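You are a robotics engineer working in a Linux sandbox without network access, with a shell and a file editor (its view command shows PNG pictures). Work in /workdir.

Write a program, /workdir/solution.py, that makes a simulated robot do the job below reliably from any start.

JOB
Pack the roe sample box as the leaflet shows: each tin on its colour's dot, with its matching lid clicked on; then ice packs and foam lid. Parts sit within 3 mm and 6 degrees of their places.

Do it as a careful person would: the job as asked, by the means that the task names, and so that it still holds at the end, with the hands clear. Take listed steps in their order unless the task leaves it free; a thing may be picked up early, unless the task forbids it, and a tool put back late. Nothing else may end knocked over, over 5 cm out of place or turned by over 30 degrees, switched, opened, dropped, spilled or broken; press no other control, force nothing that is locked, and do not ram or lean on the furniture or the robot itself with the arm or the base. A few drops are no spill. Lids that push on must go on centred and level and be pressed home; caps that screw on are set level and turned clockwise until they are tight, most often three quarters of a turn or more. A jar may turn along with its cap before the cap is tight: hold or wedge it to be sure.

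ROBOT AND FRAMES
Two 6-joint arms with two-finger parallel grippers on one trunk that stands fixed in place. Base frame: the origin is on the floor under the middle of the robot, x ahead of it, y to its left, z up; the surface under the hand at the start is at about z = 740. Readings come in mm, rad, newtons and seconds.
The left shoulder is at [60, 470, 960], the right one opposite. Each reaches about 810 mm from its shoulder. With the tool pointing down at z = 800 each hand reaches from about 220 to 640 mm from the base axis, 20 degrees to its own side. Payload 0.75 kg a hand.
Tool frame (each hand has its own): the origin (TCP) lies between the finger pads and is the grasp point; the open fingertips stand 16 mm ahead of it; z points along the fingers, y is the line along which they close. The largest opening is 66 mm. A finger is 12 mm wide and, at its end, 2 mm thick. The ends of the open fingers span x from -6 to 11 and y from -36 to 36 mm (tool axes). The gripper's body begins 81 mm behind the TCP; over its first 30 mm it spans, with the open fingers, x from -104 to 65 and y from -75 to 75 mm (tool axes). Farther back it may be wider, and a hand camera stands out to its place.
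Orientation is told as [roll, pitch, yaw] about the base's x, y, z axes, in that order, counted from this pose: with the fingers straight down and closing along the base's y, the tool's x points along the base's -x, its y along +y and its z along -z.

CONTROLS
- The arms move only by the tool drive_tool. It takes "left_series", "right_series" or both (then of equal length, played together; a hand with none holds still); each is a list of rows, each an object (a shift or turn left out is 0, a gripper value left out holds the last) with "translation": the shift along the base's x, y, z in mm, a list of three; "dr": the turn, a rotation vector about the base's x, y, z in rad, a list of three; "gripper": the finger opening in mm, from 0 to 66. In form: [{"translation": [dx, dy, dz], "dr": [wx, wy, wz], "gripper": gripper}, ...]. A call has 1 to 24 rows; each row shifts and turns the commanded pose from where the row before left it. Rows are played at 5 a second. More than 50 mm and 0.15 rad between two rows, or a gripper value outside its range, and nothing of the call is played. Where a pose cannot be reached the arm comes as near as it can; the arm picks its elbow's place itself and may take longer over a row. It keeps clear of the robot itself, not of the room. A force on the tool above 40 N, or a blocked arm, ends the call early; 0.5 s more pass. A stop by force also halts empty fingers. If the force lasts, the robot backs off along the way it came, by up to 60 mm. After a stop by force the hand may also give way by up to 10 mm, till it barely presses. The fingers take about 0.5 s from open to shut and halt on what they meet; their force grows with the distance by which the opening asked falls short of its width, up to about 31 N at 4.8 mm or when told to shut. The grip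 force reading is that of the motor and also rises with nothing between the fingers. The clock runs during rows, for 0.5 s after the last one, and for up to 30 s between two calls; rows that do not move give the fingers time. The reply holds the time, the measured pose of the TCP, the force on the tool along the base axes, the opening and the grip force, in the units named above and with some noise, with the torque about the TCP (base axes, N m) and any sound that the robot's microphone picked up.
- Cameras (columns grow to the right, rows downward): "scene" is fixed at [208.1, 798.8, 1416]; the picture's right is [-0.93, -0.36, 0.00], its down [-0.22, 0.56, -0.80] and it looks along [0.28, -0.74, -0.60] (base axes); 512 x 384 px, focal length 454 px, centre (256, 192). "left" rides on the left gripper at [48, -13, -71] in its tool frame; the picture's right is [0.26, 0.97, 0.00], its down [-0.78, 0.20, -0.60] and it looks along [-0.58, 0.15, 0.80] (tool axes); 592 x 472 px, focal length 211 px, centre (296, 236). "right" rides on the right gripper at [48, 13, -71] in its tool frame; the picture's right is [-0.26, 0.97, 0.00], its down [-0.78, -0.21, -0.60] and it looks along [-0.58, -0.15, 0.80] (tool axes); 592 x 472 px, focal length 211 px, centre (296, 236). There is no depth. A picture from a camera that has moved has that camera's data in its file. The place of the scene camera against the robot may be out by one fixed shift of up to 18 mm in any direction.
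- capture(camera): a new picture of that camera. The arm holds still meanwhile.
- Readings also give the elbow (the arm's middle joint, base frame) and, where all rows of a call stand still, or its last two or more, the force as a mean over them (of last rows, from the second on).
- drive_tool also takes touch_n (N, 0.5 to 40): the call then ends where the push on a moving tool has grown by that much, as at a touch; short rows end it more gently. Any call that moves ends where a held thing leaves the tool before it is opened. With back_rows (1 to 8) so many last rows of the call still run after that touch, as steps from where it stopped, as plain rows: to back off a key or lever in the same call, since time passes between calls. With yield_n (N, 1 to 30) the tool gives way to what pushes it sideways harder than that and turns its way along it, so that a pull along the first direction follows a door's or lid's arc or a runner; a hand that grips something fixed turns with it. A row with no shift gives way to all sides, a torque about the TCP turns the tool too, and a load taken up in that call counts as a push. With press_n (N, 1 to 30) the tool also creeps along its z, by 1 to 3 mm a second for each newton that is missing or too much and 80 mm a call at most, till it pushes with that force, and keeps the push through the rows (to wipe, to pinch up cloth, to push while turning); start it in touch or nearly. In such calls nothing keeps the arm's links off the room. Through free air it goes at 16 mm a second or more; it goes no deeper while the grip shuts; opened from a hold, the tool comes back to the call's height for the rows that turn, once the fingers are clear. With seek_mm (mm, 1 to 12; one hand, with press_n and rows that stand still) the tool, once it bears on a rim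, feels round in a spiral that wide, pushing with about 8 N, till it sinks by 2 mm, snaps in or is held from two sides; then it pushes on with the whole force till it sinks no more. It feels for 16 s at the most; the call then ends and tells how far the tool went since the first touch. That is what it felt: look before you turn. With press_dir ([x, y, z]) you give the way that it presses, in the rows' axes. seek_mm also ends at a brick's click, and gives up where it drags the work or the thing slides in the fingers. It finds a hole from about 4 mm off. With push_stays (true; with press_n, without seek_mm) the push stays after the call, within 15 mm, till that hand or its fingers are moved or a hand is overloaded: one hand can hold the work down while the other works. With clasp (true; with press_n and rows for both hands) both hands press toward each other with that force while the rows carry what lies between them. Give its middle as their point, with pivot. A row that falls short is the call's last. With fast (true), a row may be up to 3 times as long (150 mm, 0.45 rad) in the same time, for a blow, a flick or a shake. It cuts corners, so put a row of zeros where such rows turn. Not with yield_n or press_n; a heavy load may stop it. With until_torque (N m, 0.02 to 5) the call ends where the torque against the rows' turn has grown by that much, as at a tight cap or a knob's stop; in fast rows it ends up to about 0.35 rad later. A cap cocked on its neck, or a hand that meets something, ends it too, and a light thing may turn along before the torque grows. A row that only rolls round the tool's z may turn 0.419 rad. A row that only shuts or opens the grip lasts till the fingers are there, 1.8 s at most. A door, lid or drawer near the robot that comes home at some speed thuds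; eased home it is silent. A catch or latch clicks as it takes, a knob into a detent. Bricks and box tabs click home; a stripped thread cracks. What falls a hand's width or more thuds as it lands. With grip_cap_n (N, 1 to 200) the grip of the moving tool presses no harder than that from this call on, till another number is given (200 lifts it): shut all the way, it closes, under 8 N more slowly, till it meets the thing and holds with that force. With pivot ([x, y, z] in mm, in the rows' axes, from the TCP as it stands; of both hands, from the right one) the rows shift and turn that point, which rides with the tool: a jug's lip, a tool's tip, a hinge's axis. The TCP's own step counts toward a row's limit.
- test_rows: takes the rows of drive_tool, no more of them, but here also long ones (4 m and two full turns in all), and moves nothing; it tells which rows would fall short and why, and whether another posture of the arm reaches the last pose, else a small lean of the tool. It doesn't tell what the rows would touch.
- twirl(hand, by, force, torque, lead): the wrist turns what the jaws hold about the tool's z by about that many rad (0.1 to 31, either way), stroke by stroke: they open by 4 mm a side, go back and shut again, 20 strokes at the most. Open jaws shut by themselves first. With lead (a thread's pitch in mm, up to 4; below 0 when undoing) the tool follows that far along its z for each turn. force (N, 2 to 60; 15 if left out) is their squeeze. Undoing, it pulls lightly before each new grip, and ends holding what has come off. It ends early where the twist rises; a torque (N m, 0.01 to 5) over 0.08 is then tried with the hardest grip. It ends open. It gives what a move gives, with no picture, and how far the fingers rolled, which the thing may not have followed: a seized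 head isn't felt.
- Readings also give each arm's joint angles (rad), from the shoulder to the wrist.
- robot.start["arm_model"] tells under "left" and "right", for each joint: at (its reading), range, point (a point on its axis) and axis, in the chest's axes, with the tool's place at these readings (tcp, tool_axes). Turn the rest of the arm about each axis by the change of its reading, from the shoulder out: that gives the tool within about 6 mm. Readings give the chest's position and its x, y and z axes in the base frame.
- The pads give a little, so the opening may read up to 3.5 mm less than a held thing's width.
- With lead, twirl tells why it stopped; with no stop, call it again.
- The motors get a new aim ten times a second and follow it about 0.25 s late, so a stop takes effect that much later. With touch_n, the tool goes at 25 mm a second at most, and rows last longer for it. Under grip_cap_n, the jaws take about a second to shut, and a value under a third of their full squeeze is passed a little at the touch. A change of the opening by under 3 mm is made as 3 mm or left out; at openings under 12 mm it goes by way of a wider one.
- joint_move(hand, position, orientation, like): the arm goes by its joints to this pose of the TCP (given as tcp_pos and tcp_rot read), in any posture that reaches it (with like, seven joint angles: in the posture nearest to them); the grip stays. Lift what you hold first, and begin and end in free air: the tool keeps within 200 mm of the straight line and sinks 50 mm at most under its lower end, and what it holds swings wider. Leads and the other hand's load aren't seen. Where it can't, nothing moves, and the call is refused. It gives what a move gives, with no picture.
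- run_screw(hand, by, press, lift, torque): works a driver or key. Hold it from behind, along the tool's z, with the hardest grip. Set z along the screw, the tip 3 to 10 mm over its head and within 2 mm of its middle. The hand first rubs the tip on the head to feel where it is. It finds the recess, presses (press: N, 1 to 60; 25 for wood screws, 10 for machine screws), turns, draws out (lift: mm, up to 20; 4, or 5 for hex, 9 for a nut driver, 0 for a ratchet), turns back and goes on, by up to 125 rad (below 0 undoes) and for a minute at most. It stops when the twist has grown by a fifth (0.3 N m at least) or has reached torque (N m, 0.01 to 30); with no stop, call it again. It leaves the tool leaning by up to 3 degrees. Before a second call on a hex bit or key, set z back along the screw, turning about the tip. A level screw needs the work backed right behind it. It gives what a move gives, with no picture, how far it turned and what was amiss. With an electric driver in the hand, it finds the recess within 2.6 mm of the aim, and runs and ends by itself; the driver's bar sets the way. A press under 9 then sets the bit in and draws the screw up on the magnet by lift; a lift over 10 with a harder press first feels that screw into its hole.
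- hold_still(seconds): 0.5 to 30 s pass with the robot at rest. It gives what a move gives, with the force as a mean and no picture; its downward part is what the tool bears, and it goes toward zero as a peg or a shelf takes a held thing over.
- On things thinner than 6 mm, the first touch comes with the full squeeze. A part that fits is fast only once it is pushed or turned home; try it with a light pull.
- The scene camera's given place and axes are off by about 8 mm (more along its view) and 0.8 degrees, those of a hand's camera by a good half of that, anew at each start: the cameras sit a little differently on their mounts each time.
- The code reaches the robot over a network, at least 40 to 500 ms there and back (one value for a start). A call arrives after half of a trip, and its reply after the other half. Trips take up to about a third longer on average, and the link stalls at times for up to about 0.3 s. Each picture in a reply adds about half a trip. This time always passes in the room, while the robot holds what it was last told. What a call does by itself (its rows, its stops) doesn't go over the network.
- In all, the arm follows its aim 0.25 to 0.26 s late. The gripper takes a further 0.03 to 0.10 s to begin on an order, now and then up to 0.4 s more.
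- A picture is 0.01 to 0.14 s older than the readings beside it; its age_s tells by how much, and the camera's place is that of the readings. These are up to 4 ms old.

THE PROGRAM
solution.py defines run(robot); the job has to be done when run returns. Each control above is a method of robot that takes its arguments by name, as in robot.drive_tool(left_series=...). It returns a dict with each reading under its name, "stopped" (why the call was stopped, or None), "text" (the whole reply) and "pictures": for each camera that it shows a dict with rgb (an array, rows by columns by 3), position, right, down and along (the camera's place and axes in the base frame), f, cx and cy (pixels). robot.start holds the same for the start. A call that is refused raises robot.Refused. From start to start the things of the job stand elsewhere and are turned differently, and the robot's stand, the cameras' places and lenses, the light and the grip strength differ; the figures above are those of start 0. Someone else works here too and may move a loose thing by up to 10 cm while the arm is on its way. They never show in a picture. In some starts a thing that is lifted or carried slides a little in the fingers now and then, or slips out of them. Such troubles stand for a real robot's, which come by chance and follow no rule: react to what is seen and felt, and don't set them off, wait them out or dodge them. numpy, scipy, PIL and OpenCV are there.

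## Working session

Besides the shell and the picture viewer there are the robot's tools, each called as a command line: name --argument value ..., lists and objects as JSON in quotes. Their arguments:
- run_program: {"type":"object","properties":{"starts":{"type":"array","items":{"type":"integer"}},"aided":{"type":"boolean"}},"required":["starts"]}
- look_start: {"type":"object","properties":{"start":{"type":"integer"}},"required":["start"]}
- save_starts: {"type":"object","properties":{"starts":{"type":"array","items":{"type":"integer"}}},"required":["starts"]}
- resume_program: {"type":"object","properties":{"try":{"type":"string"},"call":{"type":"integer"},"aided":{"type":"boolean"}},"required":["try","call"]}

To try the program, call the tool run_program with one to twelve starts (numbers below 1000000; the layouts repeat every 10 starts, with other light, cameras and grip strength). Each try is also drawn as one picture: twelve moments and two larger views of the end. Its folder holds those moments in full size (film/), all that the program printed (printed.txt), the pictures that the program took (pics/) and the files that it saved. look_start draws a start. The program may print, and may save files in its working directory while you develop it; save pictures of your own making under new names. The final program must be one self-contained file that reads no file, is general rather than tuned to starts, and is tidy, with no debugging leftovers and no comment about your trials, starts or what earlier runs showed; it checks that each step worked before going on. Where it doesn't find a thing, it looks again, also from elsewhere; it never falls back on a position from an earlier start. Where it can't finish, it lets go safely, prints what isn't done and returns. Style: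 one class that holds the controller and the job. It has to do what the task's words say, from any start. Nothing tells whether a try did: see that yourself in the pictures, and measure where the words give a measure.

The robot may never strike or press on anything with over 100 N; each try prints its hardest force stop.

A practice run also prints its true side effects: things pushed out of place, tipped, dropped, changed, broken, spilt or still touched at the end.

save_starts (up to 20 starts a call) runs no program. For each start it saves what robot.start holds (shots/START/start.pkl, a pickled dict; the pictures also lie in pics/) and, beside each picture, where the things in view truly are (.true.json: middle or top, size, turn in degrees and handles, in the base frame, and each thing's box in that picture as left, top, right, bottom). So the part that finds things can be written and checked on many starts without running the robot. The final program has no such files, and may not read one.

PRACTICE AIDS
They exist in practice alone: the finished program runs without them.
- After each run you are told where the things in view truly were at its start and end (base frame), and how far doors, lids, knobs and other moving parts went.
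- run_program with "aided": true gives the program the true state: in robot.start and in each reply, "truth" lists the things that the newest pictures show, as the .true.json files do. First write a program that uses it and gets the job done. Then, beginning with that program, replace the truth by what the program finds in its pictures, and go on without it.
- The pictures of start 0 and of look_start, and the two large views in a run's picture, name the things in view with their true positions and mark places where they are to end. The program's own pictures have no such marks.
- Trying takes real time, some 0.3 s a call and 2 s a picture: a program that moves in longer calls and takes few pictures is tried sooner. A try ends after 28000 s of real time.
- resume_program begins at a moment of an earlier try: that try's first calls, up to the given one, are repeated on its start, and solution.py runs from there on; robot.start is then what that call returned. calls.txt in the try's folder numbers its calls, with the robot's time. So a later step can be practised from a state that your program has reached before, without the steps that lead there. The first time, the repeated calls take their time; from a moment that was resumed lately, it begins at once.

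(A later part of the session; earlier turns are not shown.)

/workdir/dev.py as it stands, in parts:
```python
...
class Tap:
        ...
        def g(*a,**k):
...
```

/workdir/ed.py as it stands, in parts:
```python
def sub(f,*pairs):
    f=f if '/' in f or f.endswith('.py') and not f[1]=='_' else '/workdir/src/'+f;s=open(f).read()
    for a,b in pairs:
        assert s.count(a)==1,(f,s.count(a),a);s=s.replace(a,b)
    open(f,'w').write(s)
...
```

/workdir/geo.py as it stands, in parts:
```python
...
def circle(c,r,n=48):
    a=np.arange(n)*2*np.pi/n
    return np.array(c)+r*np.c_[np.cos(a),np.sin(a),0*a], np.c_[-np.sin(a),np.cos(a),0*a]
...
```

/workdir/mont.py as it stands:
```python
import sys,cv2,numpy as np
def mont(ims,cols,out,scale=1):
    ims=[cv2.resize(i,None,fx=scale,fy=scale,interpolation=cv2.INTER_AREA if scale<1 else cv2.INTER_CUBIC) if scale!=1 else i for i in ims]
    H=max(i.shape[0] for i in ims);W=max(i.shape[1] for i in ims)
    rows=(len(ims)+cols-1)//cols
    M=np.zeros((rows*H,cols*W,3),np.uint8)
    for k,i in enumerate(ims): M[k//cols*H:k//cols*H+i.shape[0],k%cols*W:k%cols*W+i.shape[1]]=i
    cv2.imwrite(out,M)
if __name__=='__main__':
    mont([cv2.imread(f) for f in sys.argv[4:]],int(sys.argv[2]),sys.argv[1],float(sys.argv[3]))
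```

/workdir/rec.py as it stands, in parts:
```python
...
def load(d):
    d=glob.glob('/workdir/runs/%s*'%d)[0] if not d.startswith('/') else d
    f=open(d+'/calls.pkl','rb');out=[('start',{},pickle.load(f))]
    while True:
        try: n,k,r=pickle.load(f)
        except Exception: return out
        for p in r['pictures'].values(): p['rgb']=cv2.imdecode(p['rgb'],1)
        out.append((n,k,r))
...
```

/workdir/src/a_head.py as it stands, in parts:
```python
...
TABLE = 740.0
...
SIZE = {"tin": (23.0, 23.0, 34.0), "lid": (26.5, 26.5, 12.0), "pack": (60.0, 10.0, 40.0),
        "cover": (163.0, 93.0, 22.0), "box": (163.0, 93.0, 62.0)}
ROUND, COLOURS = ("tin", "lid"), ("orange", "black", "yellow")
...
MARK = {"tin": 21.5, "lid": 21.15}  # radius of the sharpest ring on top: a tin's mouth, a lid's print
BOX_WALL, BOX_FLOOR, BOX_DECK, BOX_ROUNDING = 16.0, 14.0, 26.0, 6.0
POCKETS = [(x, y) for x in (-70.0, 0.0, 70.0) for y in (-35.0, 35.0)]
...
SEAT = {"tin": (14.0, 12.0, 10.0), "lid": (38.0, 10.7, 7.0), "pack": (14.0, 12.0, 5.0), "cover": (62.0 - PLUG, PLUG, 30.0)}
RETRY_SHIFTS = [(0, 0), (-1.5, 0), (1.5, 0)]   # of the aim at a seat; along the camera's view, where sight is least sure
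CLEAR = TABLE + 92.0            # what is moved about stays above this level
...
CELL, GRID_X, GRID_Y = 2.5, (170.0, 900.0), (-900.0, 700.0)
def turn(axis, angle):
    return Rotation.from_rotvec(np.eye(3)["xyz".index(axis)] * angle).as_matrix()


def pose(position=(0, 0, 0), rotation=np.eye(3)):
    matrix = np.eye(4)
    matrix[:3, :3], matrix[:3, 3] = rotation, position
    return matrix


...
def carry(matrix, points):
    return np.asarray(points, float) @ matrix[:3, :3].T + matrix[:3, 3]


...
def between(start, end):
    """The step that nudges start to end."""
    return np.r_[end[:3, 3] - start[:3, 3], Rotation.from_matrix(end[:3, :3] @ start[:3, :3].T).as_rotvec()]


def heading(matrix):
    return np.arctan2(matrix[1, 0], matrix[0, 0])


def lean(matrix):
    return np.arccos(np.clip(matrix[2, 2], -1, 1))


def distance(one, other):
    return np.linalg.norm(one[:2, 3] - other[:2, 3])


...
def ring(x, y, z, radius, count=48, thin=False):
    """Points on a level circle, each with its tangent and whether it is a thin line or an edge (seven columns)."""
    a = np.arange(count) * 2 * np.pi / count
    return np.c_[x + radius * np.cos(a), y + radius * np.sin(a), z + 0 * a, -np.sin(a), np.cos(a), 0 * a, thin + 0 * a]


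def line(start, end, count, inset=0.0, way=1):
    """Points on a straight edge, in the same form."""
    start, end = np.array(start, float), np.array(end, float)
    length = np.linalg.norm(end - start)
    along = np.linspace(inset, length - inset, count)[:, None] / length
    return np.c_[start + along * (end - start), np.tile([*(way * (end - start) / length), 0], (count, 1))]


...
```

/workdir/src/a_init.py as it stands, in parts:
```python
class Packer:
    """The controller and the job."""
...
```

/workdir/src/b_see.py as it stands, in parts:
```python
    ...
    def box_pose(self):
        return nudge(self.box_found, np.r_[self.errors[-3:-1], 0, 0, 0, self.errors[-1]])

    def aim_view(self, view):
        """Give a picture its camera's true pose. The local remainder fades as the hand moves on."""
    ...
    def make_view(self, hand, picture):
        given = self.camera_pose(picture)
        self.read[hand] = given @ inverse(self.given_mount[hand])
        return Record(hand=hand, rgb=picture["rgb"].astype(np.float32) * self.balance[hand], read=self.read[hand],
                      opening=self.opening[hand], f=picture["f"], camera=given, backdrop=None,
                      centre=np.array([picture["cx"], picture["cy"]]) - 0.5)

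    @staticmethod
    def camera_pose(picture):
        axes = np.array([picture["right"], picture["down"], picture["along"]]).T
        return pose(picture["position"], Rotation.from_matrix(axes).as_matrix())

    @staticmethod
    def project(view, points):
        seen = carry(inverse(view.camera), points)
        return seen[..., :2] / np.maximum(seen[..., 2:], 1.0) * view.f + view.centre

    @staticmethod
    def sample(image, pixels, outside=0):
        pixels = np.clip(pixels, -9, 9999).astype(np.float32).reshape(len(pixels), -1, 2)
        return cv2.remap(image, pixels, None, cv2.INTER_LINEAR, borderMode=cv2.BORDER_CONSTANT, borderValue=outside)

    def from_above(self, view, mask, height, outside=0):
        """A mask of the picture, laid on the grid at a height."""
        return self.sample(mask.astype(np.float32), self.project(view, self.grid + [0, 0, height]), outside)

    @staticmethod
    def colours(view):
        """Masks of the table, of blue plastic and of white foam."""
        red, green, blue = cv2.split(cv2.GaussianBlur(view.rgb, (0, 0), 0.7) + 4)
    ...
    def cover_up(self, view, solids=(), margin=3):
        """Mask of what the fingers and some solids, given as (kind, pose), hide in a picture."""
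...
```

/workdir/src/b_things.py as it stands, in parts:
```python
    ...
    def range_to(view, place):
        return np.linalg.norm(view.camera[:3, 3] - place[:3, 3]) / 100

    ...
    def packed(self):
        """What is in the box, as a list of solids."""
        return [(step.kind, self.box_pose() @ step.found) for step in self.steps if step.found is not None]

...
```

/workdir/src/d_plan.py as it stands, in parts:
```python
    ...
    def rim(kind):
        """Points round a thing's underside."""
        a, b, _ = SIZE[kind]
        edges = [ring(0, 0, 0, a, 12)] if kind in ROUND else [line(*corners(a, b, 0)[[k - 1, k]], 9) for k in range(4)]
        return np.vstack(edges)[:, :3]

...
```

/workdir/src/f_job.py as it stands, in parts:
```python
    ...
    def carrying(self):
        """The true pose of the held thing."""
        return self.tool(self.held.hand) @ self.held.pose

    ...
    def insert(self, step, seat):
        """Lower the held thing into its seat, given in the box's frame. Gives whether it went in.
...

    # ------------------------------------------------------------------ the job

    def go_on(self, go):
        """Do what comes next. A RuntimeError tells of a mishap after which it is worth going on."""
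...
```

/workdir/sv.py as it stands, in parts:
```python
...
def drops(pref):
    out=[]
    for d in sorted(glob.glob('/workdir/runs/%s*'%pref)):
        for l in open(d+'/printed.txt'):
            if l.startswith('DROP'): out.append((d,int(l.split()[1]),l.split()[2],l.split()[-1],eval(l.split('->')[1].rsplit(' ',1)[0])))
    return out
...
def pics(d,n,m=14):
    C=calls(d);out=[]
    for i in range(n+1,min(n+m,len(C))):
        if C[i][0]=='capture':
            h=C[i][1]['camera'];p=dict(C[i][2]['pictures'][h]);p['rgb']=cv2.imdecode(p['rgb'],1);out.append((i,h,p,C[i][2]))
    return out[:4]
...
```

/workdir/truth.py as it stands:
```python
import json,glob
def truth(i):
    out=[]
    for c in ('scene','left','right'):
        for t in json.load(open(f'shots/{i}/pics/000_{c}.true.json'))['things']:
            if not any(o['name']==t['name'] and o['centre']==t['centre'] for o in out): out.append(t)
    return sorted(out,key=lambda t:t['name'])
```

View /workdir/v/a.png

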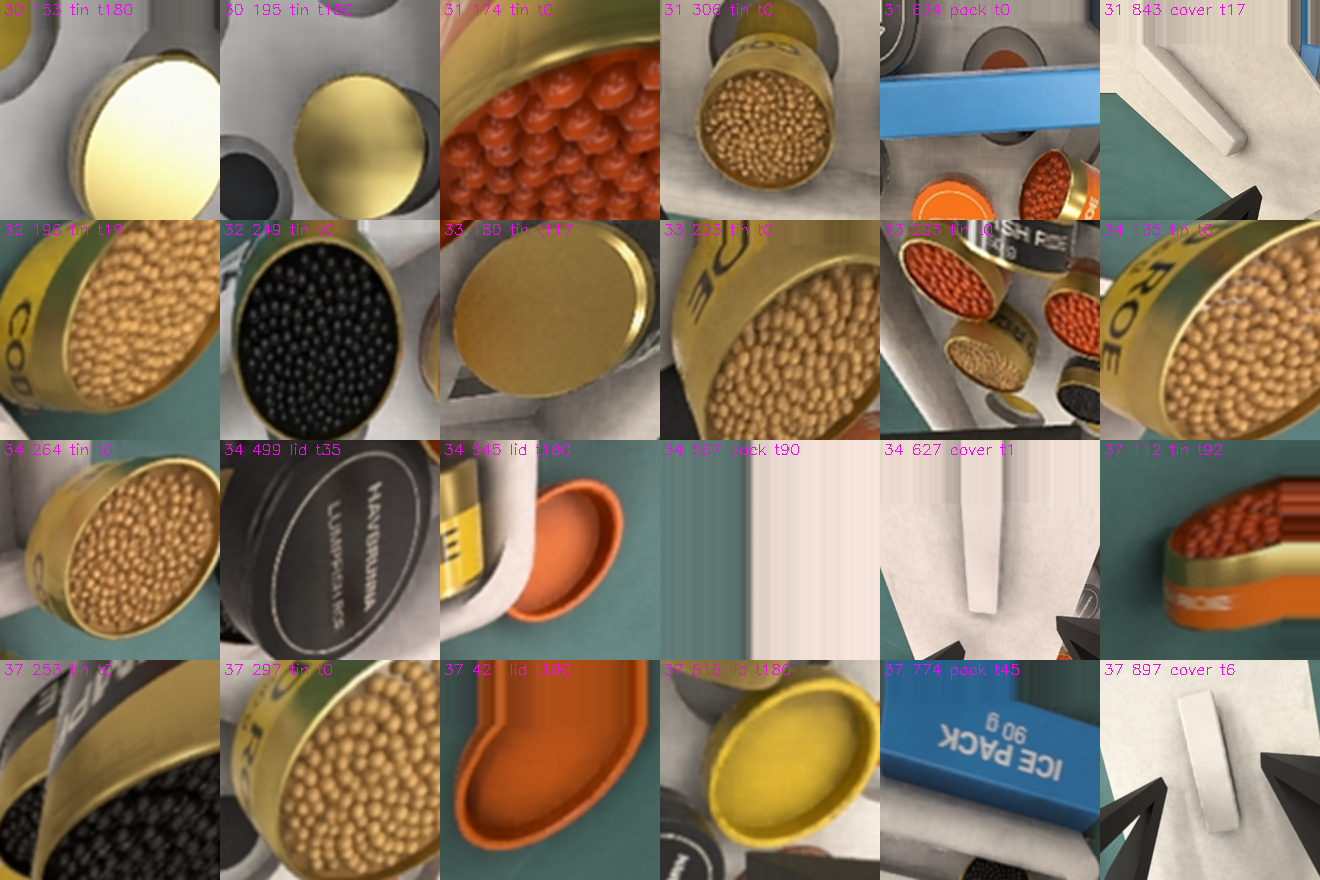

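```bash
cd /workdir && cp -r src /tmp/src_021 && mkdir -p keep && cp -r src keep/src_021 && cat t5.py | head -30 && cat ed.py && cat u3.py
```

```text
import pickle,sys,glob,numpy as np,build,cv2,time
exec(build.source())
from truth import truth
from mont import mont
np.set_printoptions(suppress=True,linewidth=200,precision=2)
def state(d):
    p=Packer.__new__(Packer);vars(p).update(pickle.load(open(glob.glob('/workdir/runs/%s*'%d)[0]+'/state.pkl','rb')));return p
def report(p,n):
    T=truth(n%20);tb=[t for t in T if 'sample' in t['name']][0];G=pose(tb['centre'][:2]+[740],turn('z',-np.pi/2))@inverse(p.box_pose());s='';used=[]
    for th in p.things:
        c=(G@th.pose)[:3,3];m=min(T,key=lambda t:np.hypot(*(c[:2]-t['centre'][:2])));e=np.hypot(*(c[:2]-m['centre'][:2]))
        nm={'tin':'%s roe tin'%th.colour,'lid':'%s tin lid'%th.colour,'pack':'small ice pack','cover':'foam box lid'}[th.kind]
        if nm!=m['name'] or e>25: s+=' [BAD %s %s w%.3f near %s %.0f]'%(nm,c[:2].round(),th.weight,m['name'],e)
        else: used.append(m);s+=' %s%.0f'%(th.kind[0],e)+('/%.0f'%np.degrees(wrap(heading(G@th.pose)-np.radians(m['yaw']),np.pi)) if th.kind not in ROUND else '')
    print(n,len(p.things),s,'MISSING',[(t['name'],t['centre'][:2]) for t in T if t not in used and t is not tb])
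def themap(p):
    im=np.ascontiguousarray(np.dstack([p.bare*120,p.pale*120,(p.leaflet>0)*(80+p.leaflet*.6)]).astype(np.uint8))
    for t in p.things: im[p.footprint(t.kind,t.pose)]={'tin':(0,255,255),'lid':(255,0,255),'pack':(255,255,0),'cover':(255,255,255)}[t.kind]
    im[p.footprint('box',p.box_pose())]=(200,200,200)
    return im[::-1,::-1]
if __name__=='__main__':
    ims=[]
    for n in (3,4,5,8):
        p=state('009_start%d'%n);report(p,n);ims.append(themap(p));print(p.dots,p.box_pose()[:3,3])
    mont(ims,2,'v/a.png',1)
def sub(f,*pairs):
    f=f if '/' in f or f.endswith('.py') and not f[1]=='_' else '/workdir/src/'+f;s=open(f).read()
    for a,b in pairs:
        assert s.count(a)==1,(f,s.count(a),a);s=s.replace(a,b)
    open(f,'w').write(s)
def between(f,a,b,new):
    f=f if '/' in f or f.endswith('.py') and not f[1]=='_' else '/workdir/src/'+f;s=open(f).read()
    i=s.index(a);j=s.index(b,i+1) if b else len(s);open(f,'w').write(s[:i]+new+s[j:])
from u2 import *
def show(R,n,kinds):
    im=None
    for kind in kinds:
        try: v,o=R.get(n,kind)
        except ValueError: continue
        if im is None: im=np.ascontiguousarray(np.clip(v.rgb[...,::-1],0,255).astype(np.uint8));cv2.putText(im,str(n),(4,20),0,.7,(255,0,255),2)
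        if hasattr(o,'pixels'):
            for p,k in zip(o.pixels,o.good): cv2.circle(im,tuple(p.round().astype(int).tolist()),2 if kind=='box' else 1,(0,200,0) if k else (0,0,255),-1)
    return im
if __name__=='__main__':
    ims=[];R=None
    for a in sys.argv[1:]:
        if '_' in a: R=Run(a)
        else:
            n=max(f[0] for f in R.fits if f[0]<=int(a));ims.append(show(R,n,{f[1] for f in R.fits if f[0]==n}))
    mont(ims,2,'v/a.png',1)
```

```bash
cd /workdir && cat > /tmp/e.py <<'E'
from ed import *
s=open('src/f_job.py').read();k='\n    # ------------------------------------------------------------------ the job\n';i=s.index(k)
open('src/f_job.py','w').write(s[:i]);open('src/h_work.py','w').write(s[i:])
between('b_see.py','    @staticmethod\n    def round_outline','    @staticmethod\n    def block_outline','''    @staticmethod
    def round_outline(kind, eye, fine):
        radius, _, height = SIZE[kind]
        top, foot = ring(0, 0, height, radius - 0.3, 72), ring(0, 0, 1.5 if kind == "tin" else 0.3, radius - 0.2, 72)
        facing = (top[:, :2] * (eye[:2] - top[:, :2])).sum(1) > 0
        if eye[2] < 0:
            edges = [top[facing], foot[~facing], ring(0, 0, 0, UNDERSIDE[kind], 72)]
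        elif eye[2] < height:
            edges = [top[facing], foot[facing]]
        else:
            edges = [foot[facing]]
            if fine:
                edges.append(ring(0, 0, height, MARK[kind], 72, thin=kind == "lid"))
            if kind == "lid" or not fine:
                edges.append(top[~facing])
        away = np.hypot(*eye[:2])
        for side in (-1, 1) if away > 1.3 * radius else ():
            x, y, _ = (radius - 0.2) * turn("z", np.arctan2(eye[1], eye[0]) + side * np.arccos(radius / away))[:, 0]
            edges.append(line((x, y, 0), (x, y, height), int(height / 4), 2, side))
        return np.vstack(edges)

''')
sub('a_head.py',('BOX_WALL, BOX_FLOOR','UNDERSIDE = {"tin": 21.5, "lid": 23.3}  # the same below: a tin\'s base, a lid\'s mouth\nBOX_WALL, BOX_FLOOR'))
E
PYTHONPATH=/workdir python3 /tmp/e.py
cat > src/g_lost.py <<'E'

    # ------------------------------------------------------------------ finding what was dropped

    def likeness(self, view, lost):
        """For each pixel, how much it speaks for a lost thing being there (-1 to 1)."""
        _, blues, pale = self.colours(view)
        red, green, blue = cv2.split(cv2.GaussianBlur(view.rgb, (0, 0), 0.7) + 4)
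        warm = (blue < 0.7 * red) & (red > 0.95 * green)
        dark = (green < 0.35 * np.percentile(green, 97)) & (red > 0.8 * green)
        like = {"tin": warm | dark & (lost.colour == "black"), "lid": dark if lost.colour == "black" else warm,
                "pack": blues, "cover": pale}[lost.kind]
        known = self.cover_up(view, self.others(lost) + [("box", self.box_pose())] * (lost.kind == "cover"), 1)
        signs = np.where(like, 1 - 0.6 * known, -1) * (1 - self.cover_up(view))
        return cv2.GaussianBlur(signs.astype(np.float32), (0, 0), 1.5)

    def others(self, lost):
        return self.packed() + [(thing.kind, thing.pose) for thing in self.things]

    def guess_lost(self, views, lost, count=30000, kept=60):
        """Poses that fit a lost thing's colour in all pictures: many are tried at random, and the best improved."""
        half, chance = np.array(SIZE[lost.kind]) * [1, 1, 0.5], np.random.default_rng(0)
        hull = np.vstack([self.rim(lost.kind) + [0, 0, side * half[2]] for side in (-1, 1)])[::1 if lost.kind in ROUND else 3]
        points = np.vstack([hull * 0.4, hull * (1 - 2 / half), hull * (1 + 6 / half)])
        weights = np.repeat([0.5, 1.0, -0.8], len(hull)) / len(hull)
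        signs = [self.likeness(view, lost) for view in views]
        known = np.array([carry(place, [0, 0, SIZE[kind][2] / 2]) for kind, place in self.others(lost)] + [[0, 0, 0]])

        def score(middles, axes):
            cloud = points @ np.swapaxes(axes, 1, 2) + middles[:, None]
            low = cloud[:, len(hull):2 * len(hull), 2].min(1) - TABLE
            free = (low > -4) & (low < 72) & (np.linalg.norm(middles[:, None] - known, axis=2).min(1) > 14)
            return sum(self.sample(sign, self.project(view, cloud)) @ weights for view, sign in zip(views, signs)) - 9 * ~free

        stray, spin, lean_most = STRAY[lost.kind]
        middles = lost.pose[:3, 3] + chance.normal(size=(count, 3)) * stray * chance.choice([0.4, 1.0], (count, 1))
        middles[:, 2] = TABLE + half[2] + chance.uniform(0, 64, count)
        bearings = chance.uniform(0, 2 * np.pi, count)
        leans = np.clip(chance.uniform(-1, 1.25, count), 0, 1) * lean_most
        axes = (Rotation.from_rotvec(np.c_[np.cos(bearings), np.sin(bearings), 0 * leans] * leans[:, None])
                * Rotation.from_rotvec(np.outer(heading(lost.pose) + chance.normal(size=count) * spin, [0, 0, 1]))).as_matrix()
        best = np.argsort(-score(middles, axes))[:3 * kept]
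        middles, axes = middles[best], axes[best]
        for size in (8, 6, 4, 3, 2):
            steps = chance.normal(size=(len(best), 40, 6)) * size * np.r_[1, 1, 1.5, [0.3 / half[0]] * 3]
            steps[:, 0] = 0
            tried = ((middles[:, None] + steps[..., :3]).reshape(-1, 3),
                     Rotation.from_rotvec(steps[..., 3:].reshape(-1, 3)).as_matrix() @ np.repeat(axes, 40, 0))
            scores = score(*tried).reshape(-1, 40)
            middles, axes = (part[40 * np.arange(len(best)) + scores.argmax(1)] for part in tried)
        return [pose(middles[k], axes[k]) @ pose([0, 0, -half[2]]) for k in np.argsort(-scores.max(1))[:kept]]
E
python3 - <<'E'
import sys;sys.path.insert(0,'/workdir')
from ed import *
sub('a_head.py',('RETRY_SHIFTS =','# How far a dropped thing tends to stray and to spin, and how much it may lean.\nSTRAY = {"tin": (80, 0, np.pi), "lid": (90, 0, np.pi), "pack": (60, 0.5, 1.0), "cover": (50, 0.2, 0.45)}\nRETRY_SHIFTS ='))
E
cat > q1.py <<'E'
import gzip,os
from t5 import *
import sv
def case(d,n):
    p=Packer.__new__(Packer);vars(p).update(pickle.load(gzip.open('%s/snap_%d.pkl.gz'%(d,n))))
    x,y=np.meshgrid(np.arange(*GRID_X,CELL),np.arange(*GRID_Y,CELL),indexing='ij');p.grid=np.dstack([x,y,0*x])
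    lost=Record(kind=p.held.kind,colour=p.held.colour,pose=p.carrying());p.held=None;V=[]
    for i,h,pic,r in sv.pics(d,n):
        p.opening[h]=r[h+'_opening'];v=p.make_view(h,pic);p.aim_view(v);v.n=i;V.append(v);T=r['truth'];T=T['things'] if isinstance(T,dict) else T
        for t in T:
            if 'sample' in t['name']: p.tb=t
    return p,lost,V
def cases(pref):
    f='/workdir/v/cases_%s.pkl'%pref
    if not os.path.exists(f):
        out=[]
        for d,n,kind,ok,t in sv.drops(pref):
            if t is None: continue
            p,lost,V=case(d,n);del p.grid
            for v in V: v.rgb=v.rgb.astype(np.float16)
            out.append((d[-2:],n,ok,t,vars(p),lost,V))
        pickle.dump(out,open(f,'wb'))
    x,y=np.meshgrid(np.arange(*GRID_X,CELL),np.arange(*GRID_Y,CELL),indexing='ij')
    for d,n,ok,t,s,lost,V in pickle.load(open(f,'rb')):
        p=Packer.__new__(Packer);vars(p).update(s);p.grid=np.dstack([x,y,0*x])
        for v in V: v.rgb=v.rgb.astype(np.float32)
        c=np.array(t[0])
        if hasattr(p,'tb'): c[:2]+=p.box_pose()[:2,3]-p.tb['centre'][:2]
        yield '%s:%d'%(d,n),ok,c,t[1],p,lost,V
def mid(kind,P): return carry(P,[0,0,22 if kind=='cover' else SIZE[kind][2]/2])
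if __name__=='__main__':
    for name,ok,c,tilt,p,lost,V in cases(sys.argv[1]):
        t0=time.time();G=p.guess_lost(V,lost);e=np.array([np.linalg.norm(mid(lost.kind,g)-c) for g in G]);a=np.array([abs(np.degrees(lean(g))-tilt) for g in G])
        print(name,ok,lost.kind,lost.colour,'tilt',tilt,'views',len(V),'near',(e<15).sum(),'near&ang',((e<15)&(a<20)).sum(),'first %.0f min %.0f'%(e[0],e.min()),'%.1fs'%(time.time()-t0))
E
export OMP_NUM_THREADS=1; python3 q1.py 022
```

```text
Traceback (most recent call last):
  File "/workdir/q1.py", line 32, in <module>
    for name,ok,c,tilt,p,lost,V in cases(sys.argv[1]):
                                   ~~~~~^^^^^^^^^^^^^
  File "/workdir/q1.py", line 19, in cases
    p,lost,V=case(d,n);del p.grid
             ~~~~^^^^^
  File "/workdir/q1.py", line 9, in case
    p.opening[h]=r[h+'_opening'];v=p.make_view(h,pic);p.aim_view(v);v.n=i;V.append(v);T=r['truth'];T=T['things'] if isinstance(T,dict) else T
                 ~^^^^^^^^^^^^^^
KeyError: 'right_opening'
```

```bash
cd /workdir && sed -i "s/p.opening\[h\]=r\[h+'_opening'\];//; s/p.held=None;V=\[\]/p.opening[p.held.hand]=66.;p.held=None;V=[]/" q1.py && export OMP_NUM_THREADS=1; python3 q1.py 022
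```

```text
30:153 BAD tin yellow tilt 180 views 4 near 47 near&ang 15 first 2 min 1 1.3s
30:195 BAD tin yellow tilt 180 views 4 near 60 near&ang 13 first 2 min 1 1.1s
30:217 OK tin black tilt 0 views 4 near 60 near&ang 49 first 3 min 2 1.0s
30:237 OK tin black tilt 0 views 4 near 60 near&ang 37 first 2 min 2 1.0s
31:121 OK tin black tilt 0 views 4 near 8 near&ang 4 first 104 min 3 1.1s
31:174 BAD tin orange tilt 0 views 4 near 60 near&ang 43 first 2 min 0 1.1s
31:196 OK tin orange tilt 0 views 4 near 60 near&ang 41 first 1 min 0 1.1s
31:306 BAD tin yellow tilt 0 views 4 near 59 near&ang 28 first 9 min 2 1.1s
31:327 OK tin black tilt 0 views 4 near 60 near&ang 40 first 4 min 3 1.1s
31:380 OK lid black tilt 0 views 4 near 13 near&ang 10 first 5 min 3 1.1s
31:544 OK lid yellow tilt 0 views 4 near 36 near&ang 26 first 1 min 0 1.1s
31:634 BAD pack None tilt 0 views 4 near 59 near&ang 55 first 0 min 0 1.1s
31:661 OK cover None tilt 0 views 4 near 60 near&ang 60 first 5 min 2 1.2s
31:752 OK cover None tilt 0 views 4 near 8 near&ang 8 first 6 min 6 1.1s
31:843 BAD cover None tilt 17 views 4 near 0 near&ang 0 first 122 min 61 1.2s
32:196 BAD tin yellow tilt 19 views 4 near 56 near&ang 32 first 2 min 2 1.1s
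32:249 BAD tin black tilt 0 views 4 near 57 near&ang 36 first 12 min 0 1.2s
32:496 OK pack None tilt 0 views 4 near 60 near&ang 60 first 4 min 0 1.1s
32:518 OK pack None tilt 0 views 4 near 56 near&ang 56 first 4 min 1 1.2s
32:540 OK pack None tilt 0 views 4 near 60 near&ang 60 first 1 min 1 1.1s
33:118 OK tin orange tilt 0 views 4 near 60 near&ang 50 first 3 min 1 1.2s
33:180 BAD tin black tilt 117 views 4 near 25 near&ang 6 first 14 min 2 1.2s
33:203 BAD tin yellow tilt 0 views 4 near 60 near&ang 38 first 5 min 1 1.2s
33:295 BAD tin yellow tilt 0 views 4 near 0 near&ang 0 first 261 min 253 1.3s
34:94 OK tin yellow tilt 0 views 4 near 60 near&ang 41 first 3 min 1 1.2s
34:114 OK tin yellow tilt 0 views 4 near 60 near&ang 46 first 3 min 2 1.2s
34:135 BAD tin yellow tilt 0 views 4 near 30 near&ang 17 first 5 min 1 1.2s
34:242 OK tin yellow tilt 0 views 4 near 60 near&ang 41 first 6 min 1 1.2s
34:264 BAD tin yellow tilt 0 views 4 near 0 near&ang 0 first 97 min 88 1.1s
34:307 OK tin black tilt 0 views 4 near 0 near&ang 0 first 62 min 53 1.0s
34:499 BAD lid black tilt 35 views 4 near 59 near&ang 4 first 8 min 1 1.1s
34:545 BAD lid orange tilt 180 views 4 near 0 near&ang 0 first 94 min 77 1.0s
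34:567 BAD pack None tilt 90 views 4 near 2 near&ang 0 first 67 min 8 1.0s
34:627 BAD cover None tilt 1 views 4 near 1 near&ang 1 first 21 min 11 1.0s
37:92 OK tin orange tilt 0 views 4 near 60 near&ang 49 first 6 min 5 1.1s
37:112 BAD tin orange tilt 92 views 4 near 3 near&ang 1 first 5 min 5 1.1s
37:133 OK tin orange tilt 0 views 4 near 60 near&ang 48 first 13 min 12 1.0s
37:154 OK tin orange tilt 0 views 4 near 60 near&ang 35 first 3 min 2 1.1s
37:232 OK tin black tilt 0 views 4 near 60 near&ang 31 first 10 min 3 1.0s
37:253 BAD tin black tilt 0 views 4 near 0 near&ang 0 first 45 min 35 1.1s
37:297 BAD tin yellow tilt 0 views 4 near 46 near&ang 36 first 12 min 5 1.0s
37:319 OK tin yellow tilt 0 views 4 near 44 near&ang 32 first 219 min 4 1.0s
37:421 BAD lid orange tilt 180 views 4 near 26 near&ang 6 first 7 min 4 1.0s
37:443 OK lid black tilt 0 views 4 near 0 near&ang 0 first 229 min 171 1.0s
37:465 OK lid black tilt 0 views 4 near 50 near&ang 41 first 6 min 5 1.1s
37:616 BAD lid yellow tilt 180 views 4 near 60 near&ang 17 first 8 min 1 1.0s
37:702 OK pack None tilt 0 views 4 near 49 near&ang 46 first 5 min 1 1.1s
37:724 OK pack None tilt 0 views 4 near 31 near&ang 26 first 12 min 1 1.1s
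37:774 BAD pack None tilt 45 views 4 near 19 near&ang 1 first 6 min 3 1.1s
37:803 OK cover None tilt 0 views 4 near 33 near&ang 33 first 5 min 2 1.1s
37:897 BAD cover None tilt 6 views 4 near 53 near&ang 53 first 14 min 5 1.1s
```

```bash
cd /workdir && cat >> src/g_lost.py <<'E'

    def sight_free(self, view, kind, guess, doubt):
        """Fit a thing that may lie in any way, within about so many mm of a guess."""
        prior = np.diag(np.square(doubt * np.r_[1, 1, 1, [1 / SIZE[kind][0]] * 3]))
        span = np.clip(doubt / self.range_to(view, guess) * view.f / 100, 3, 16)
        return max((self.fit(view, kind, guess, prior, reaches, hidden=view.hidden)
                    for reaches in ((round(span), round(span * 0.6) + 1, 2, 1.5), (2, 1.5))), key=lambda one: one.count)

    def spot_lost(self, views, lost):
        """The pose of a lost thing whose outline fits the pictures best, or None."""
        for view in views:
            view.hidden = self.cover_up(view)
        results = []
        for place in self.guess_lost(views, lost):
            near_first = sorted(views, key=lambda view: self.range_to(view, place))
            for doubt, pictures in ((8, near_first[:2]), (2.5, near_first[::-1])):
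                merit, shares = 0, []
                for view in pictures:
                    fit = self.sight_free(view, lost.kind, place, doubt)
                    merit += fit.count * (2 - 1 / max(fit.share, 0.01))
                    shares.append((round(float(fit.share), 2), int(fit.count)))
                    if fit.share > 0.45 and fit.shown > 0.4:
                        place = fit.pose
            results.append((merit, place, shares))
        return sorted(results, key=lambda one: -one[0])
E
cat > /tmp/e.py <<'E'
from ed import *
sub('g_lost.py',('''        best = np.argsort(-score(middles, axes))[:3 * kept]
''','''        best = leaders(middles, score(middles, axes), 3 * kept)
'''),('''for k in np.argsort(-scores.max(1))[:kept]]''','''for k in leaders(middles, scores.max(1), kept)]'''),
('''        stray, spin,''','''        def leaders(middles, scores, count):
            """The best, but no more than a third of them from one spot."""
            chosen = []
            for k in np.argsort(-scores)[:20 * count]:
                if len(chosen) < count and (np.linalg.norm(middles[chosen] - middles[k], axis=1) < 35).sum() < count / 3:
                    chosen.append(k)
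            return chosen

        stray, spin,'''))
E
PYTHONPATH=/workdir python3 /tmp/e.py
cat > q2.py <<'E'
from q1 import *
for k,(name,ok,c,tilt,p,lost,V) in enumerate(cases(sys.argv[1])):
    if len(sys.argv)>2 and not(name in sys.argv[2:] or str(k%2) in sys.argv[2:]): continue
    t0=time.time();R=p.spot_lost(V,lost);e=np.array([np.linalg.norm(mid(lost.kind,g[1])-c) for g in R]);a=np.array([np.degrees(lean(g[1]))-tilt for g in R]);good=(e<14)&(abs(a)<10)
    w=np.argmin(good) ;r=np.argmax(good)
    print(name,lost.kind,lost.colour,'t',tilt,'RIGHT' if good[0] else 'WRONG','n',good.sum(),'e %.0f a %.0f m %.0f'%(e[0],a[0],R[0][0]),R[0][2],'| wrong m %.0f e %.0f a %.0f'%(R[w][0],e[w],a[w]) if good[0] else '| right m %.0f %s'%(R[r][0],R[r][2]) if good.any() else '','%.0fs'%(time.time()-t0),flush=True)
E
export OMP_NUM_THREADS=1; (python3 q2.py 022 0 > /tmp/a0 &  python3 q2.py 022 1 > /tmp/a1; wait); sort /tmp/a0 /tmp/a1
```

```text
30:153 tin yellow t 180 RIGHT n 7 e 2 a -0 m 301 [(0.79, 126), (0.83, 73), (0.8, 128), (0.87, 65)] | wrong m 200 e 4 a -179 4s
30:195 tin yellow t 180 WRONG n 4 e 99 a -1 m 323 [(0.8, 128), (0.75, 112), (0.76, 122), (0.77, 98)] | right m 238 [(0.68, 98), (0.74, 118), (0.6, 86), (0.76, 121)] 4s
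30:217 tin black t 0 WRONG n 13 e 118 a 179 m 362 [(0.88, 140), (0.82, 131), (0.76, 55), (0.82, 131)] | right m 324 [(1.0, 85), (1.0, 72), (0.93, 67), (0.95, 111)] 4s
30:237 tin black t 0 WRONG n 12 e 4 a 179 m 364 [(0.78, 125), (0.79, 127), (0.76, 122), (0.8, 128)] | right m 358 [(0.89, 101), (0.89, 101), (0.93, 104), (0.86, 101)] 3s
31:121 tin black t 0 WRONG n 7 e 109 a 180 m 400 [(0.88, 140), (0.71, 114), (0.79, 127), (0.87, 139)] | right m 217 [(0.96, 44), (0.84, 97), (0.0, 0), (0.92, 106)] 4s
31:174 tin orange t 0 WRONG n 11 e 1 a 180 m 323 [(0.84, 134), (0.8, 101), (0.84, 135), (0.61, 82)] | right m 323 [(0.89, 108), (0.9, 92), (0.89, 106), (0.79, 72)] 4s
31:196 tin orange t 0 WRONG n 17 e 3 a 179 m 262 [(0.79, 127), (0.76, 121), (0.77, 123), (0.0, 0)] | right m 236 [(0.79, 96), (0.88, 105), (0.82, 95), (0.0, 0)] 4s
31:306 tin yellow t 0 WRONG n 7 e 1 a 179 m 376 [(0.84, 134), (0.78, 124), (0.78, 113), (0.81, 129)] | right m 347 [(0.95, 106), (0.88, 100), (0.82, 85), (0.91, 105)] 4s
31:327 tin black t 0 WRONG n 12 e 3 a 180 m 420 [(0.84, 135), (0.85, 136), (0.78, 124), (0.84, 135)] | right m 372 [(0.91, 106), (0.91, 106), (0.88, 100), (0.9, 107)] 4s
31:380 lid black t 0 RIGHT n 15 e 1 a 1 m 576 [(0.99, 143), (0.99, 149), (0.97, 140), (1.0, 150)] | wrong m 220 e 1 a 178 4s
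31:544 lid yellow t 0 RIGHT n 14 e 1 a 0 m 399 [(0.98, 126), (0.95, 143), (0.0, 0), (0.97, 145)] | wrong m 54 e 326 a 5 4s
31:634 pack None t 0 RIGHT n 19 e 3 a 0 m 305 [(0.89, 73), (0.88, 99), (0.83, 93), (0.9, 91)] | wrong m 59 e 32 a 2 6s
31:661 cover None t 0 RIGHT n 20 e 1 a 0 m 395 [(1.0, 101), (1.0, 96), (1.0, 103), (1.0, 95)] | wrong m 168 e 30 a 10 4s
31:752 cover None t 0 RIGHT n 9 e 1 a 0 m 429 [(1.0, 146), (1.0, 108), (1.0, 89), (1.0, 86)] | wrong m 119 e 71 a 2 4s
31:843 cover None t 17 WRONG n 0 e 105 a -15 m -118 [(0.21, 25), (0.58, 59), (0.2, 26), (0.54, 52)]  4s
32:196 tin yellow t 19 WRONG n 5 e 128 a -18 m 127 [(0.69, 82), (0.63, 52), (0.68, 81), (0.6, 52)] | right m 67 [(0.61, 62), (0.63, 74), (0.49, 22), (0.57, 65)] 4s
32:249 tin black t 0 RIGHT n 4 e 1 a 1 m 239 [(0.92, 90), (0.72, 83), (0.87, 83), (0.95, 38)] | wrong m 114 e 126 a 160 4s
32:496 pack None t 0 RIGHT n 22 e 1 a 0 m 303 [(0.86, 63), (0.88, 99), (0.93, 104), (0.89, 78)] | wrong m 30 e 45 a 58 6s
32:518 pack None t 0 RIGHT n 20 e 3 a 0 m 269 [(0.97, 69), (0.89, 81), (0.87, 78), (0.96, 68)] | wrong m 22 e 33 a 7 7s
32:540 pack None t 0 RIGHT n 20 e 1 a 1 m 355 [(0.95, 84), (0.99, 87), (0.88, 99), (0.97, 106)] | wrong m 237 e 73 a 1 7s
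33:118 tin orange t 0 WRONG n 19 e 2 a 177 m 444 [(0.86, 137), (0.86, 138), (0.88, 140), (0.79, 127)] | right m 359 [(0.93, 100), (0.91, 106), (0.92, 102), (0.84, 97)] 3s
33:180 tin black t 117 WRONG n 0 e 60 a 62 m 279 [(0.68, 108), (0.76, 122), (0.71, 92), (0.76, 122)]  4s
33:203 tin yellow t 0 WRONG n 7 e 1 a 180 m 380 [(0.86, 138), (0.87, 139), (0.73, 113), (0.78, 105)] | right m 344 [(0.83, 101), (0.92, 110), (0.93, 104), (0.86, 81)] 4s
33:295 tin yellow t 0 WRONG n 1 e 264 a 1 m 321 [(0.87, 107), (0.93, 112), (0.87, 71), (0.78, 93)] | right m 78 [(0.74, 90), (0.92, 22), (0.0, 0), (0.0, 0)] 4s
34:114 tin yellow t 0 WRONG n 14 e 4 a 177 m 482 [(0.97, 139), (0.94, 135), (0.97, 140), (0.77, 123)] | right m 281 [(0.97, 70), (0.99, 71), (0.91, 72), (0.85, 94)] 4s
34:135 tin yellow t 0 WRONG n 3 e 1 a 178 m 226 [(0.83, 50), (0.79, 127), (0.0, 0), (0.79, 126)] | right m 209 [(0.92, 45), (0.9, 107), (0.0, 0), (0.81, 96)] 4s
34:242 tin yellow t 0 WRONG n 15 e 1 a 177 m 383 [(0.78, 125), (0.79, 119), (0.84, 134), (0.81, 129)] | right m 313 [(0.84, 98), (0.75, 83), (0.9, 105), (0.86, 101)] 4s
34:264 tin yellow t 0 WRONG n 1 e 156 a 1 m 279 [(0.8, 95), (0.84, 98), (0.9, 81), (0.74, 88)] | right m 128 [(0.75, 89), (0.93, 27), (0.0, 0), (0.94, 46)] 4s
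34:307 tin black t 0 WRONG n 0 e 145 a 2 m 348 [(0.84, 97), (0.94, 105), (0.96, 110), (0.79, 92)]  4s
34:499 lid black t 35 RIGHT n 2 e 1 a -0 m 164 [(0.51, 77), (0.49, 73), (0.84, 126), (0.71, 106)] | wrong m 7 e 78 a 134 3s
34:545 lid orange t 180 WRONG n 0 e 194 a -9 m 131 [(0.61, 91), (0.58, 87), (0.71, 100), (0.55, 83)]  4s
34:567 pack None t 90 WRONG n 0 e 69 a -48 m 3 [(0.53, 24), (0.0, 0), (0.0, 0), (0.0, 0)]  6s
34:627 cover None t 1 RIGHT n 1 e 1 a 0 m 320 [(0.97, 87), (1.0, 73), (0.96, 81), (0.99, 86)] | wrong m 95 e 21 a -0 4s
34:94 tin yellow t 0 WRONG n 12 e 2 a 179 m 520 [(0.87, 139), (0.97, 139), (0.98, 141), (0.95, 137)] | right m 281 [(0.85, 92), (0.94, 68), (0.93, 67), (0.95, 83)] 3s
37:112 tin orange t 92 WRONG n 0 e 266 a 86 m 4 [(0.53, 84), (0.55, 88), (0.47, 68), (0.46, 74)]  4s
37:133 tin orange t 0 WRONG n 17 e 13 a 177 m 484 [(0.96, 138), (0.98, 141), (0.96, 138), (0.76, 121)] | right m 306 [(0.97, 70), (1.0, 72), (1.0, 86), (0.84, 99)] 3s
37:154 tin orange t 0 WRONG n 11 e 3 a 178 m 272 [(0.78, 124), (0.76, 121), (0.84, 79), (0.62, 95)] | right m 237 [(0.72, 87), (0.8, 95), (0.98, 49), (0.79, 89)] 4s
37:232 tin black t 0 RIGHT n 8 e 5 a 0 m 397 [(0.97, 119), (0.95, 116), (0.93, 112), (0.88, 79)] | wrong m 150 e 8 a 174 3s
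37:253 tin black t 0 WRONG n 2 e 51 a 2 m 188 [(0.81, 79), (0.81, 97), (0.81, 83), (0.42, 28)] | right m 67 [(0.62, 75), (0.66, 79), (0.66, 78), (0.29, 28)] 4s
37:297 tin yellow t 0 WRONG n 4 e 1 a 180 m 298 [(0.83, 104), (0.78, 124), (0.83, 52), (0.79, 116)] | right m 254 [(0.79, 81), (0.84, 97), (0.84, 47), (0.85, 94)] 4s
37:319 tin yellow t 0 WRONG n 18 e 6 a 178 m 278 [(0.82, 131), (0.68, 108), (0.94, 34), (0.78, 124)] | right m 256 [(0.92, 110), (0.89, 105), (0.87, 27), (0.67, 80)] 4s
37:421 lid orange t 180 RIGHT n 5 e 5 a -1 m 198 [(0.51, 77), (0.8, 120), (0.86, 79), (0.63, 94)] | wrong m -1 e 5 a -175 4s
37:443 lid black t 0 WRONG n 0 e 228 a 28 m 63 [(0.21, 5), (0.0, 0), (0.77, 110), (0.0, 0)]  2s
37:465 lid black t 0 RIGHT n 14 e 5 a 3 m 348 [(0.99, 148), (0.95, 143), (0.95, 70), (0.0, 0)] | wrong m 170 e 5 a 172 3s
37:616 lid yellow t 180 RIGHT n 6 e 1 a -1 m 241 [(0.67, 101), (0.67, 100), (0.8, 84), (0.76, 111)] | wrong m 51 e 65 a -81 3s
37:702 pack None t 0 RIGHT n 20 e 4 a 2 m 325 [(0.97, 109), (0.95, 80), (0.91, 102), (0.98, 52)] | wrong m -19 e 50 a 3 8s
37:724 pack None t 0 RIGHT n 9 e 3 a 1 m 143 [(0.57, 64), (0.87, 80), (0.55, 57), (0.98, 49)] | wrong m 43 e 3 a 11 8s
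37:774 pack None t 45 RIGHT n 6 e 4 a -5 m 174 [(0.57, 64), (0.95, 104), (0.82, 72), (0.52, 58)] | wrong m 14 e 17 a -20 7s
37:803 cover None t 0 RIGHT n 19 e 7 a 0 m 453 [(1.0, 115), (1.0, 96), (1.0, 85), (1.0, 157)] | wrong m 124 e 41 a 2 4s
37:897 cover None t 6 RIGHT n 20 e 1 a -0 m 356 [(1.0, 96), (1.0, 100), (0.96, 87), (1.0, 77)] | wrong m 105 e 17 a -0 4s
37:92 tin orange t 0 WRONG n 17 e 98 a 177 m 334 [(0.86, 138), (0.79, 126), (0.64, 102), (0.76, 121)] | right m 333 [(0.88, 99), (0.96, 105), (0.82, 95), (0.81, 95)] 3s
```

```bash
cd /workdir && cat > /tmp/e.py <<'E'
from ed import *
between('b_see.py','        if eye[2] < 0:','        away = np.hypot','''        above = eye[2] > height / 2
        near, far = (top, foot) if above else (foot, top)
        edges = [far[facing]]
        if 0 < eye[2] < height:
            edges.append(near[facing])
        else:
            if fine:
                edges.append(ring(0, 0, height * above, (MARK if above else UNDERSIDE)[kind], 72, kind == "lid" and above))
            if kind == "lid" or not fine:
                edges.append(near[~facing])
''')
sub('g_lost.py',('''            results.append((merit, place, shares))''','''            if all(kind != lost.kind or np.linalg.norm(between(place, other)[:3]) > 20 and distance(place @ pose([0,0,SIZE[kind][2]]), other) > 10 for kind, other in self.others(lost)):
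                results.append((merit, place, shares))'''))
E
PYTHONPATH=/workdir python3 /tmp/e.py
cat > q3.py <<'E'
from q1 import *
ims=[]
for k,(name,ok,c,tilt,p,lost,V) in enumerate(cases(sys.argv[1])):
    if name not in sys.argv[2:]: continue
    R=p.spot_lost(V,lost);R=[g for g in R if np.linalg.norm(mid(lost.kind,g[1])-c)<15] or R;P=R[0][1]
    for v in V:
        o=p.sight_free(v,lost.kind,P,2.5);u=p.project(v,mid(lost.kind,P));s={'tin':45,'lid':45,'pack':90,'cover':280}[lost.kind];z=160/s
        cr=cv2.warpAffine(np.clip(v.rgb[...,::-1],0,255).astype(np.uint8),np.array([[z,0,160-z*u[0]],[0,z,160-z*u[1]]]),(320,320),flags=cv2.INTER_CUBIC)
        if hasattr(o,'pixels') and o.count:
            for a,g in zip(o.pixels,o.good): cv2.circle(cr,tuple(((a-u)*z+160).round().astype(int).tolist()),1,(0,200,0) if g else (255,0,255),-1)
            if lost.kind in ROUND:
                r=np.hypot(*o.edges[:,:2].T).round(1);print(name,[(float(x),float(zz),round(float(np.nanmedian(o.res[(r==x)&(o.edges[:,2]==zz)])),2)) for x,zz in sorted(set(zip(r,o.edges[:,2]))) if ((r==x)&(o.edges[:,2]==zz)).sum()>8])
        cv2.putText(cr,'%s %.2f lean %.0f'%(name,o.share,np.degrees(lean(P))),(3,14),0,.5,(255,255,0),1);ims.append(cr)
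mont(ims,4,'v/a.png',1)
E
export OMP_NUM_THREADS=1; python3 q3.py 022 37:616 37:421 32:196 31:843 2>&1 | grep -v Warn | tail -20
```

```text
32:196 [(21.5, 34.0, 0.06), (22.8, 1.5, -0.01)]
32:196 [(21.5, 34.0, 0.1), (22.8, 1.5, -0.06)]
32:196 [(21.5, 34.0, 0.1), (22.8, 1.5, 0.0)]
32:196 [(21.5, 34.0, 0.1), (22.8, 1.5, -0.03)]
37:421 [(23.3, 0.0, 0.37), (26.2, 12.0, 0.19), (26.3, 0.3, -0.03)]
37:421 [(23.3, 0.0, -0.38), (26.2, 12.0, 1.11), (26.3, 0.3, 0.51)]
37:421 [(23.3, 0.0, 0.27), (26.2, 12.0, 0.3), (26.3, 0.3, -0.06)]
37:421 [(23.3, 0.0, 0.36), (26.3, 0.3, -0.15)]
37:616 [(23.3, 0.0, 0.02), (26.2, 12.0, 0.19), (26.3, 0.3, -0.3)]
37:616 [(23.3, 0.0, 0.01), (26.2, 12.0, 0.08), (26.3, 0.3, -0.09)]
37:616 [(23.3, 0.0, -0.07), (26.2, 12.0, 0.25), (26.3, 0.3, -0.03)]
37:616 [(23.3, 0.0, 0.02), (26.2, 12.0, -0.25), (26.3, 0.3, -0.03)]
```

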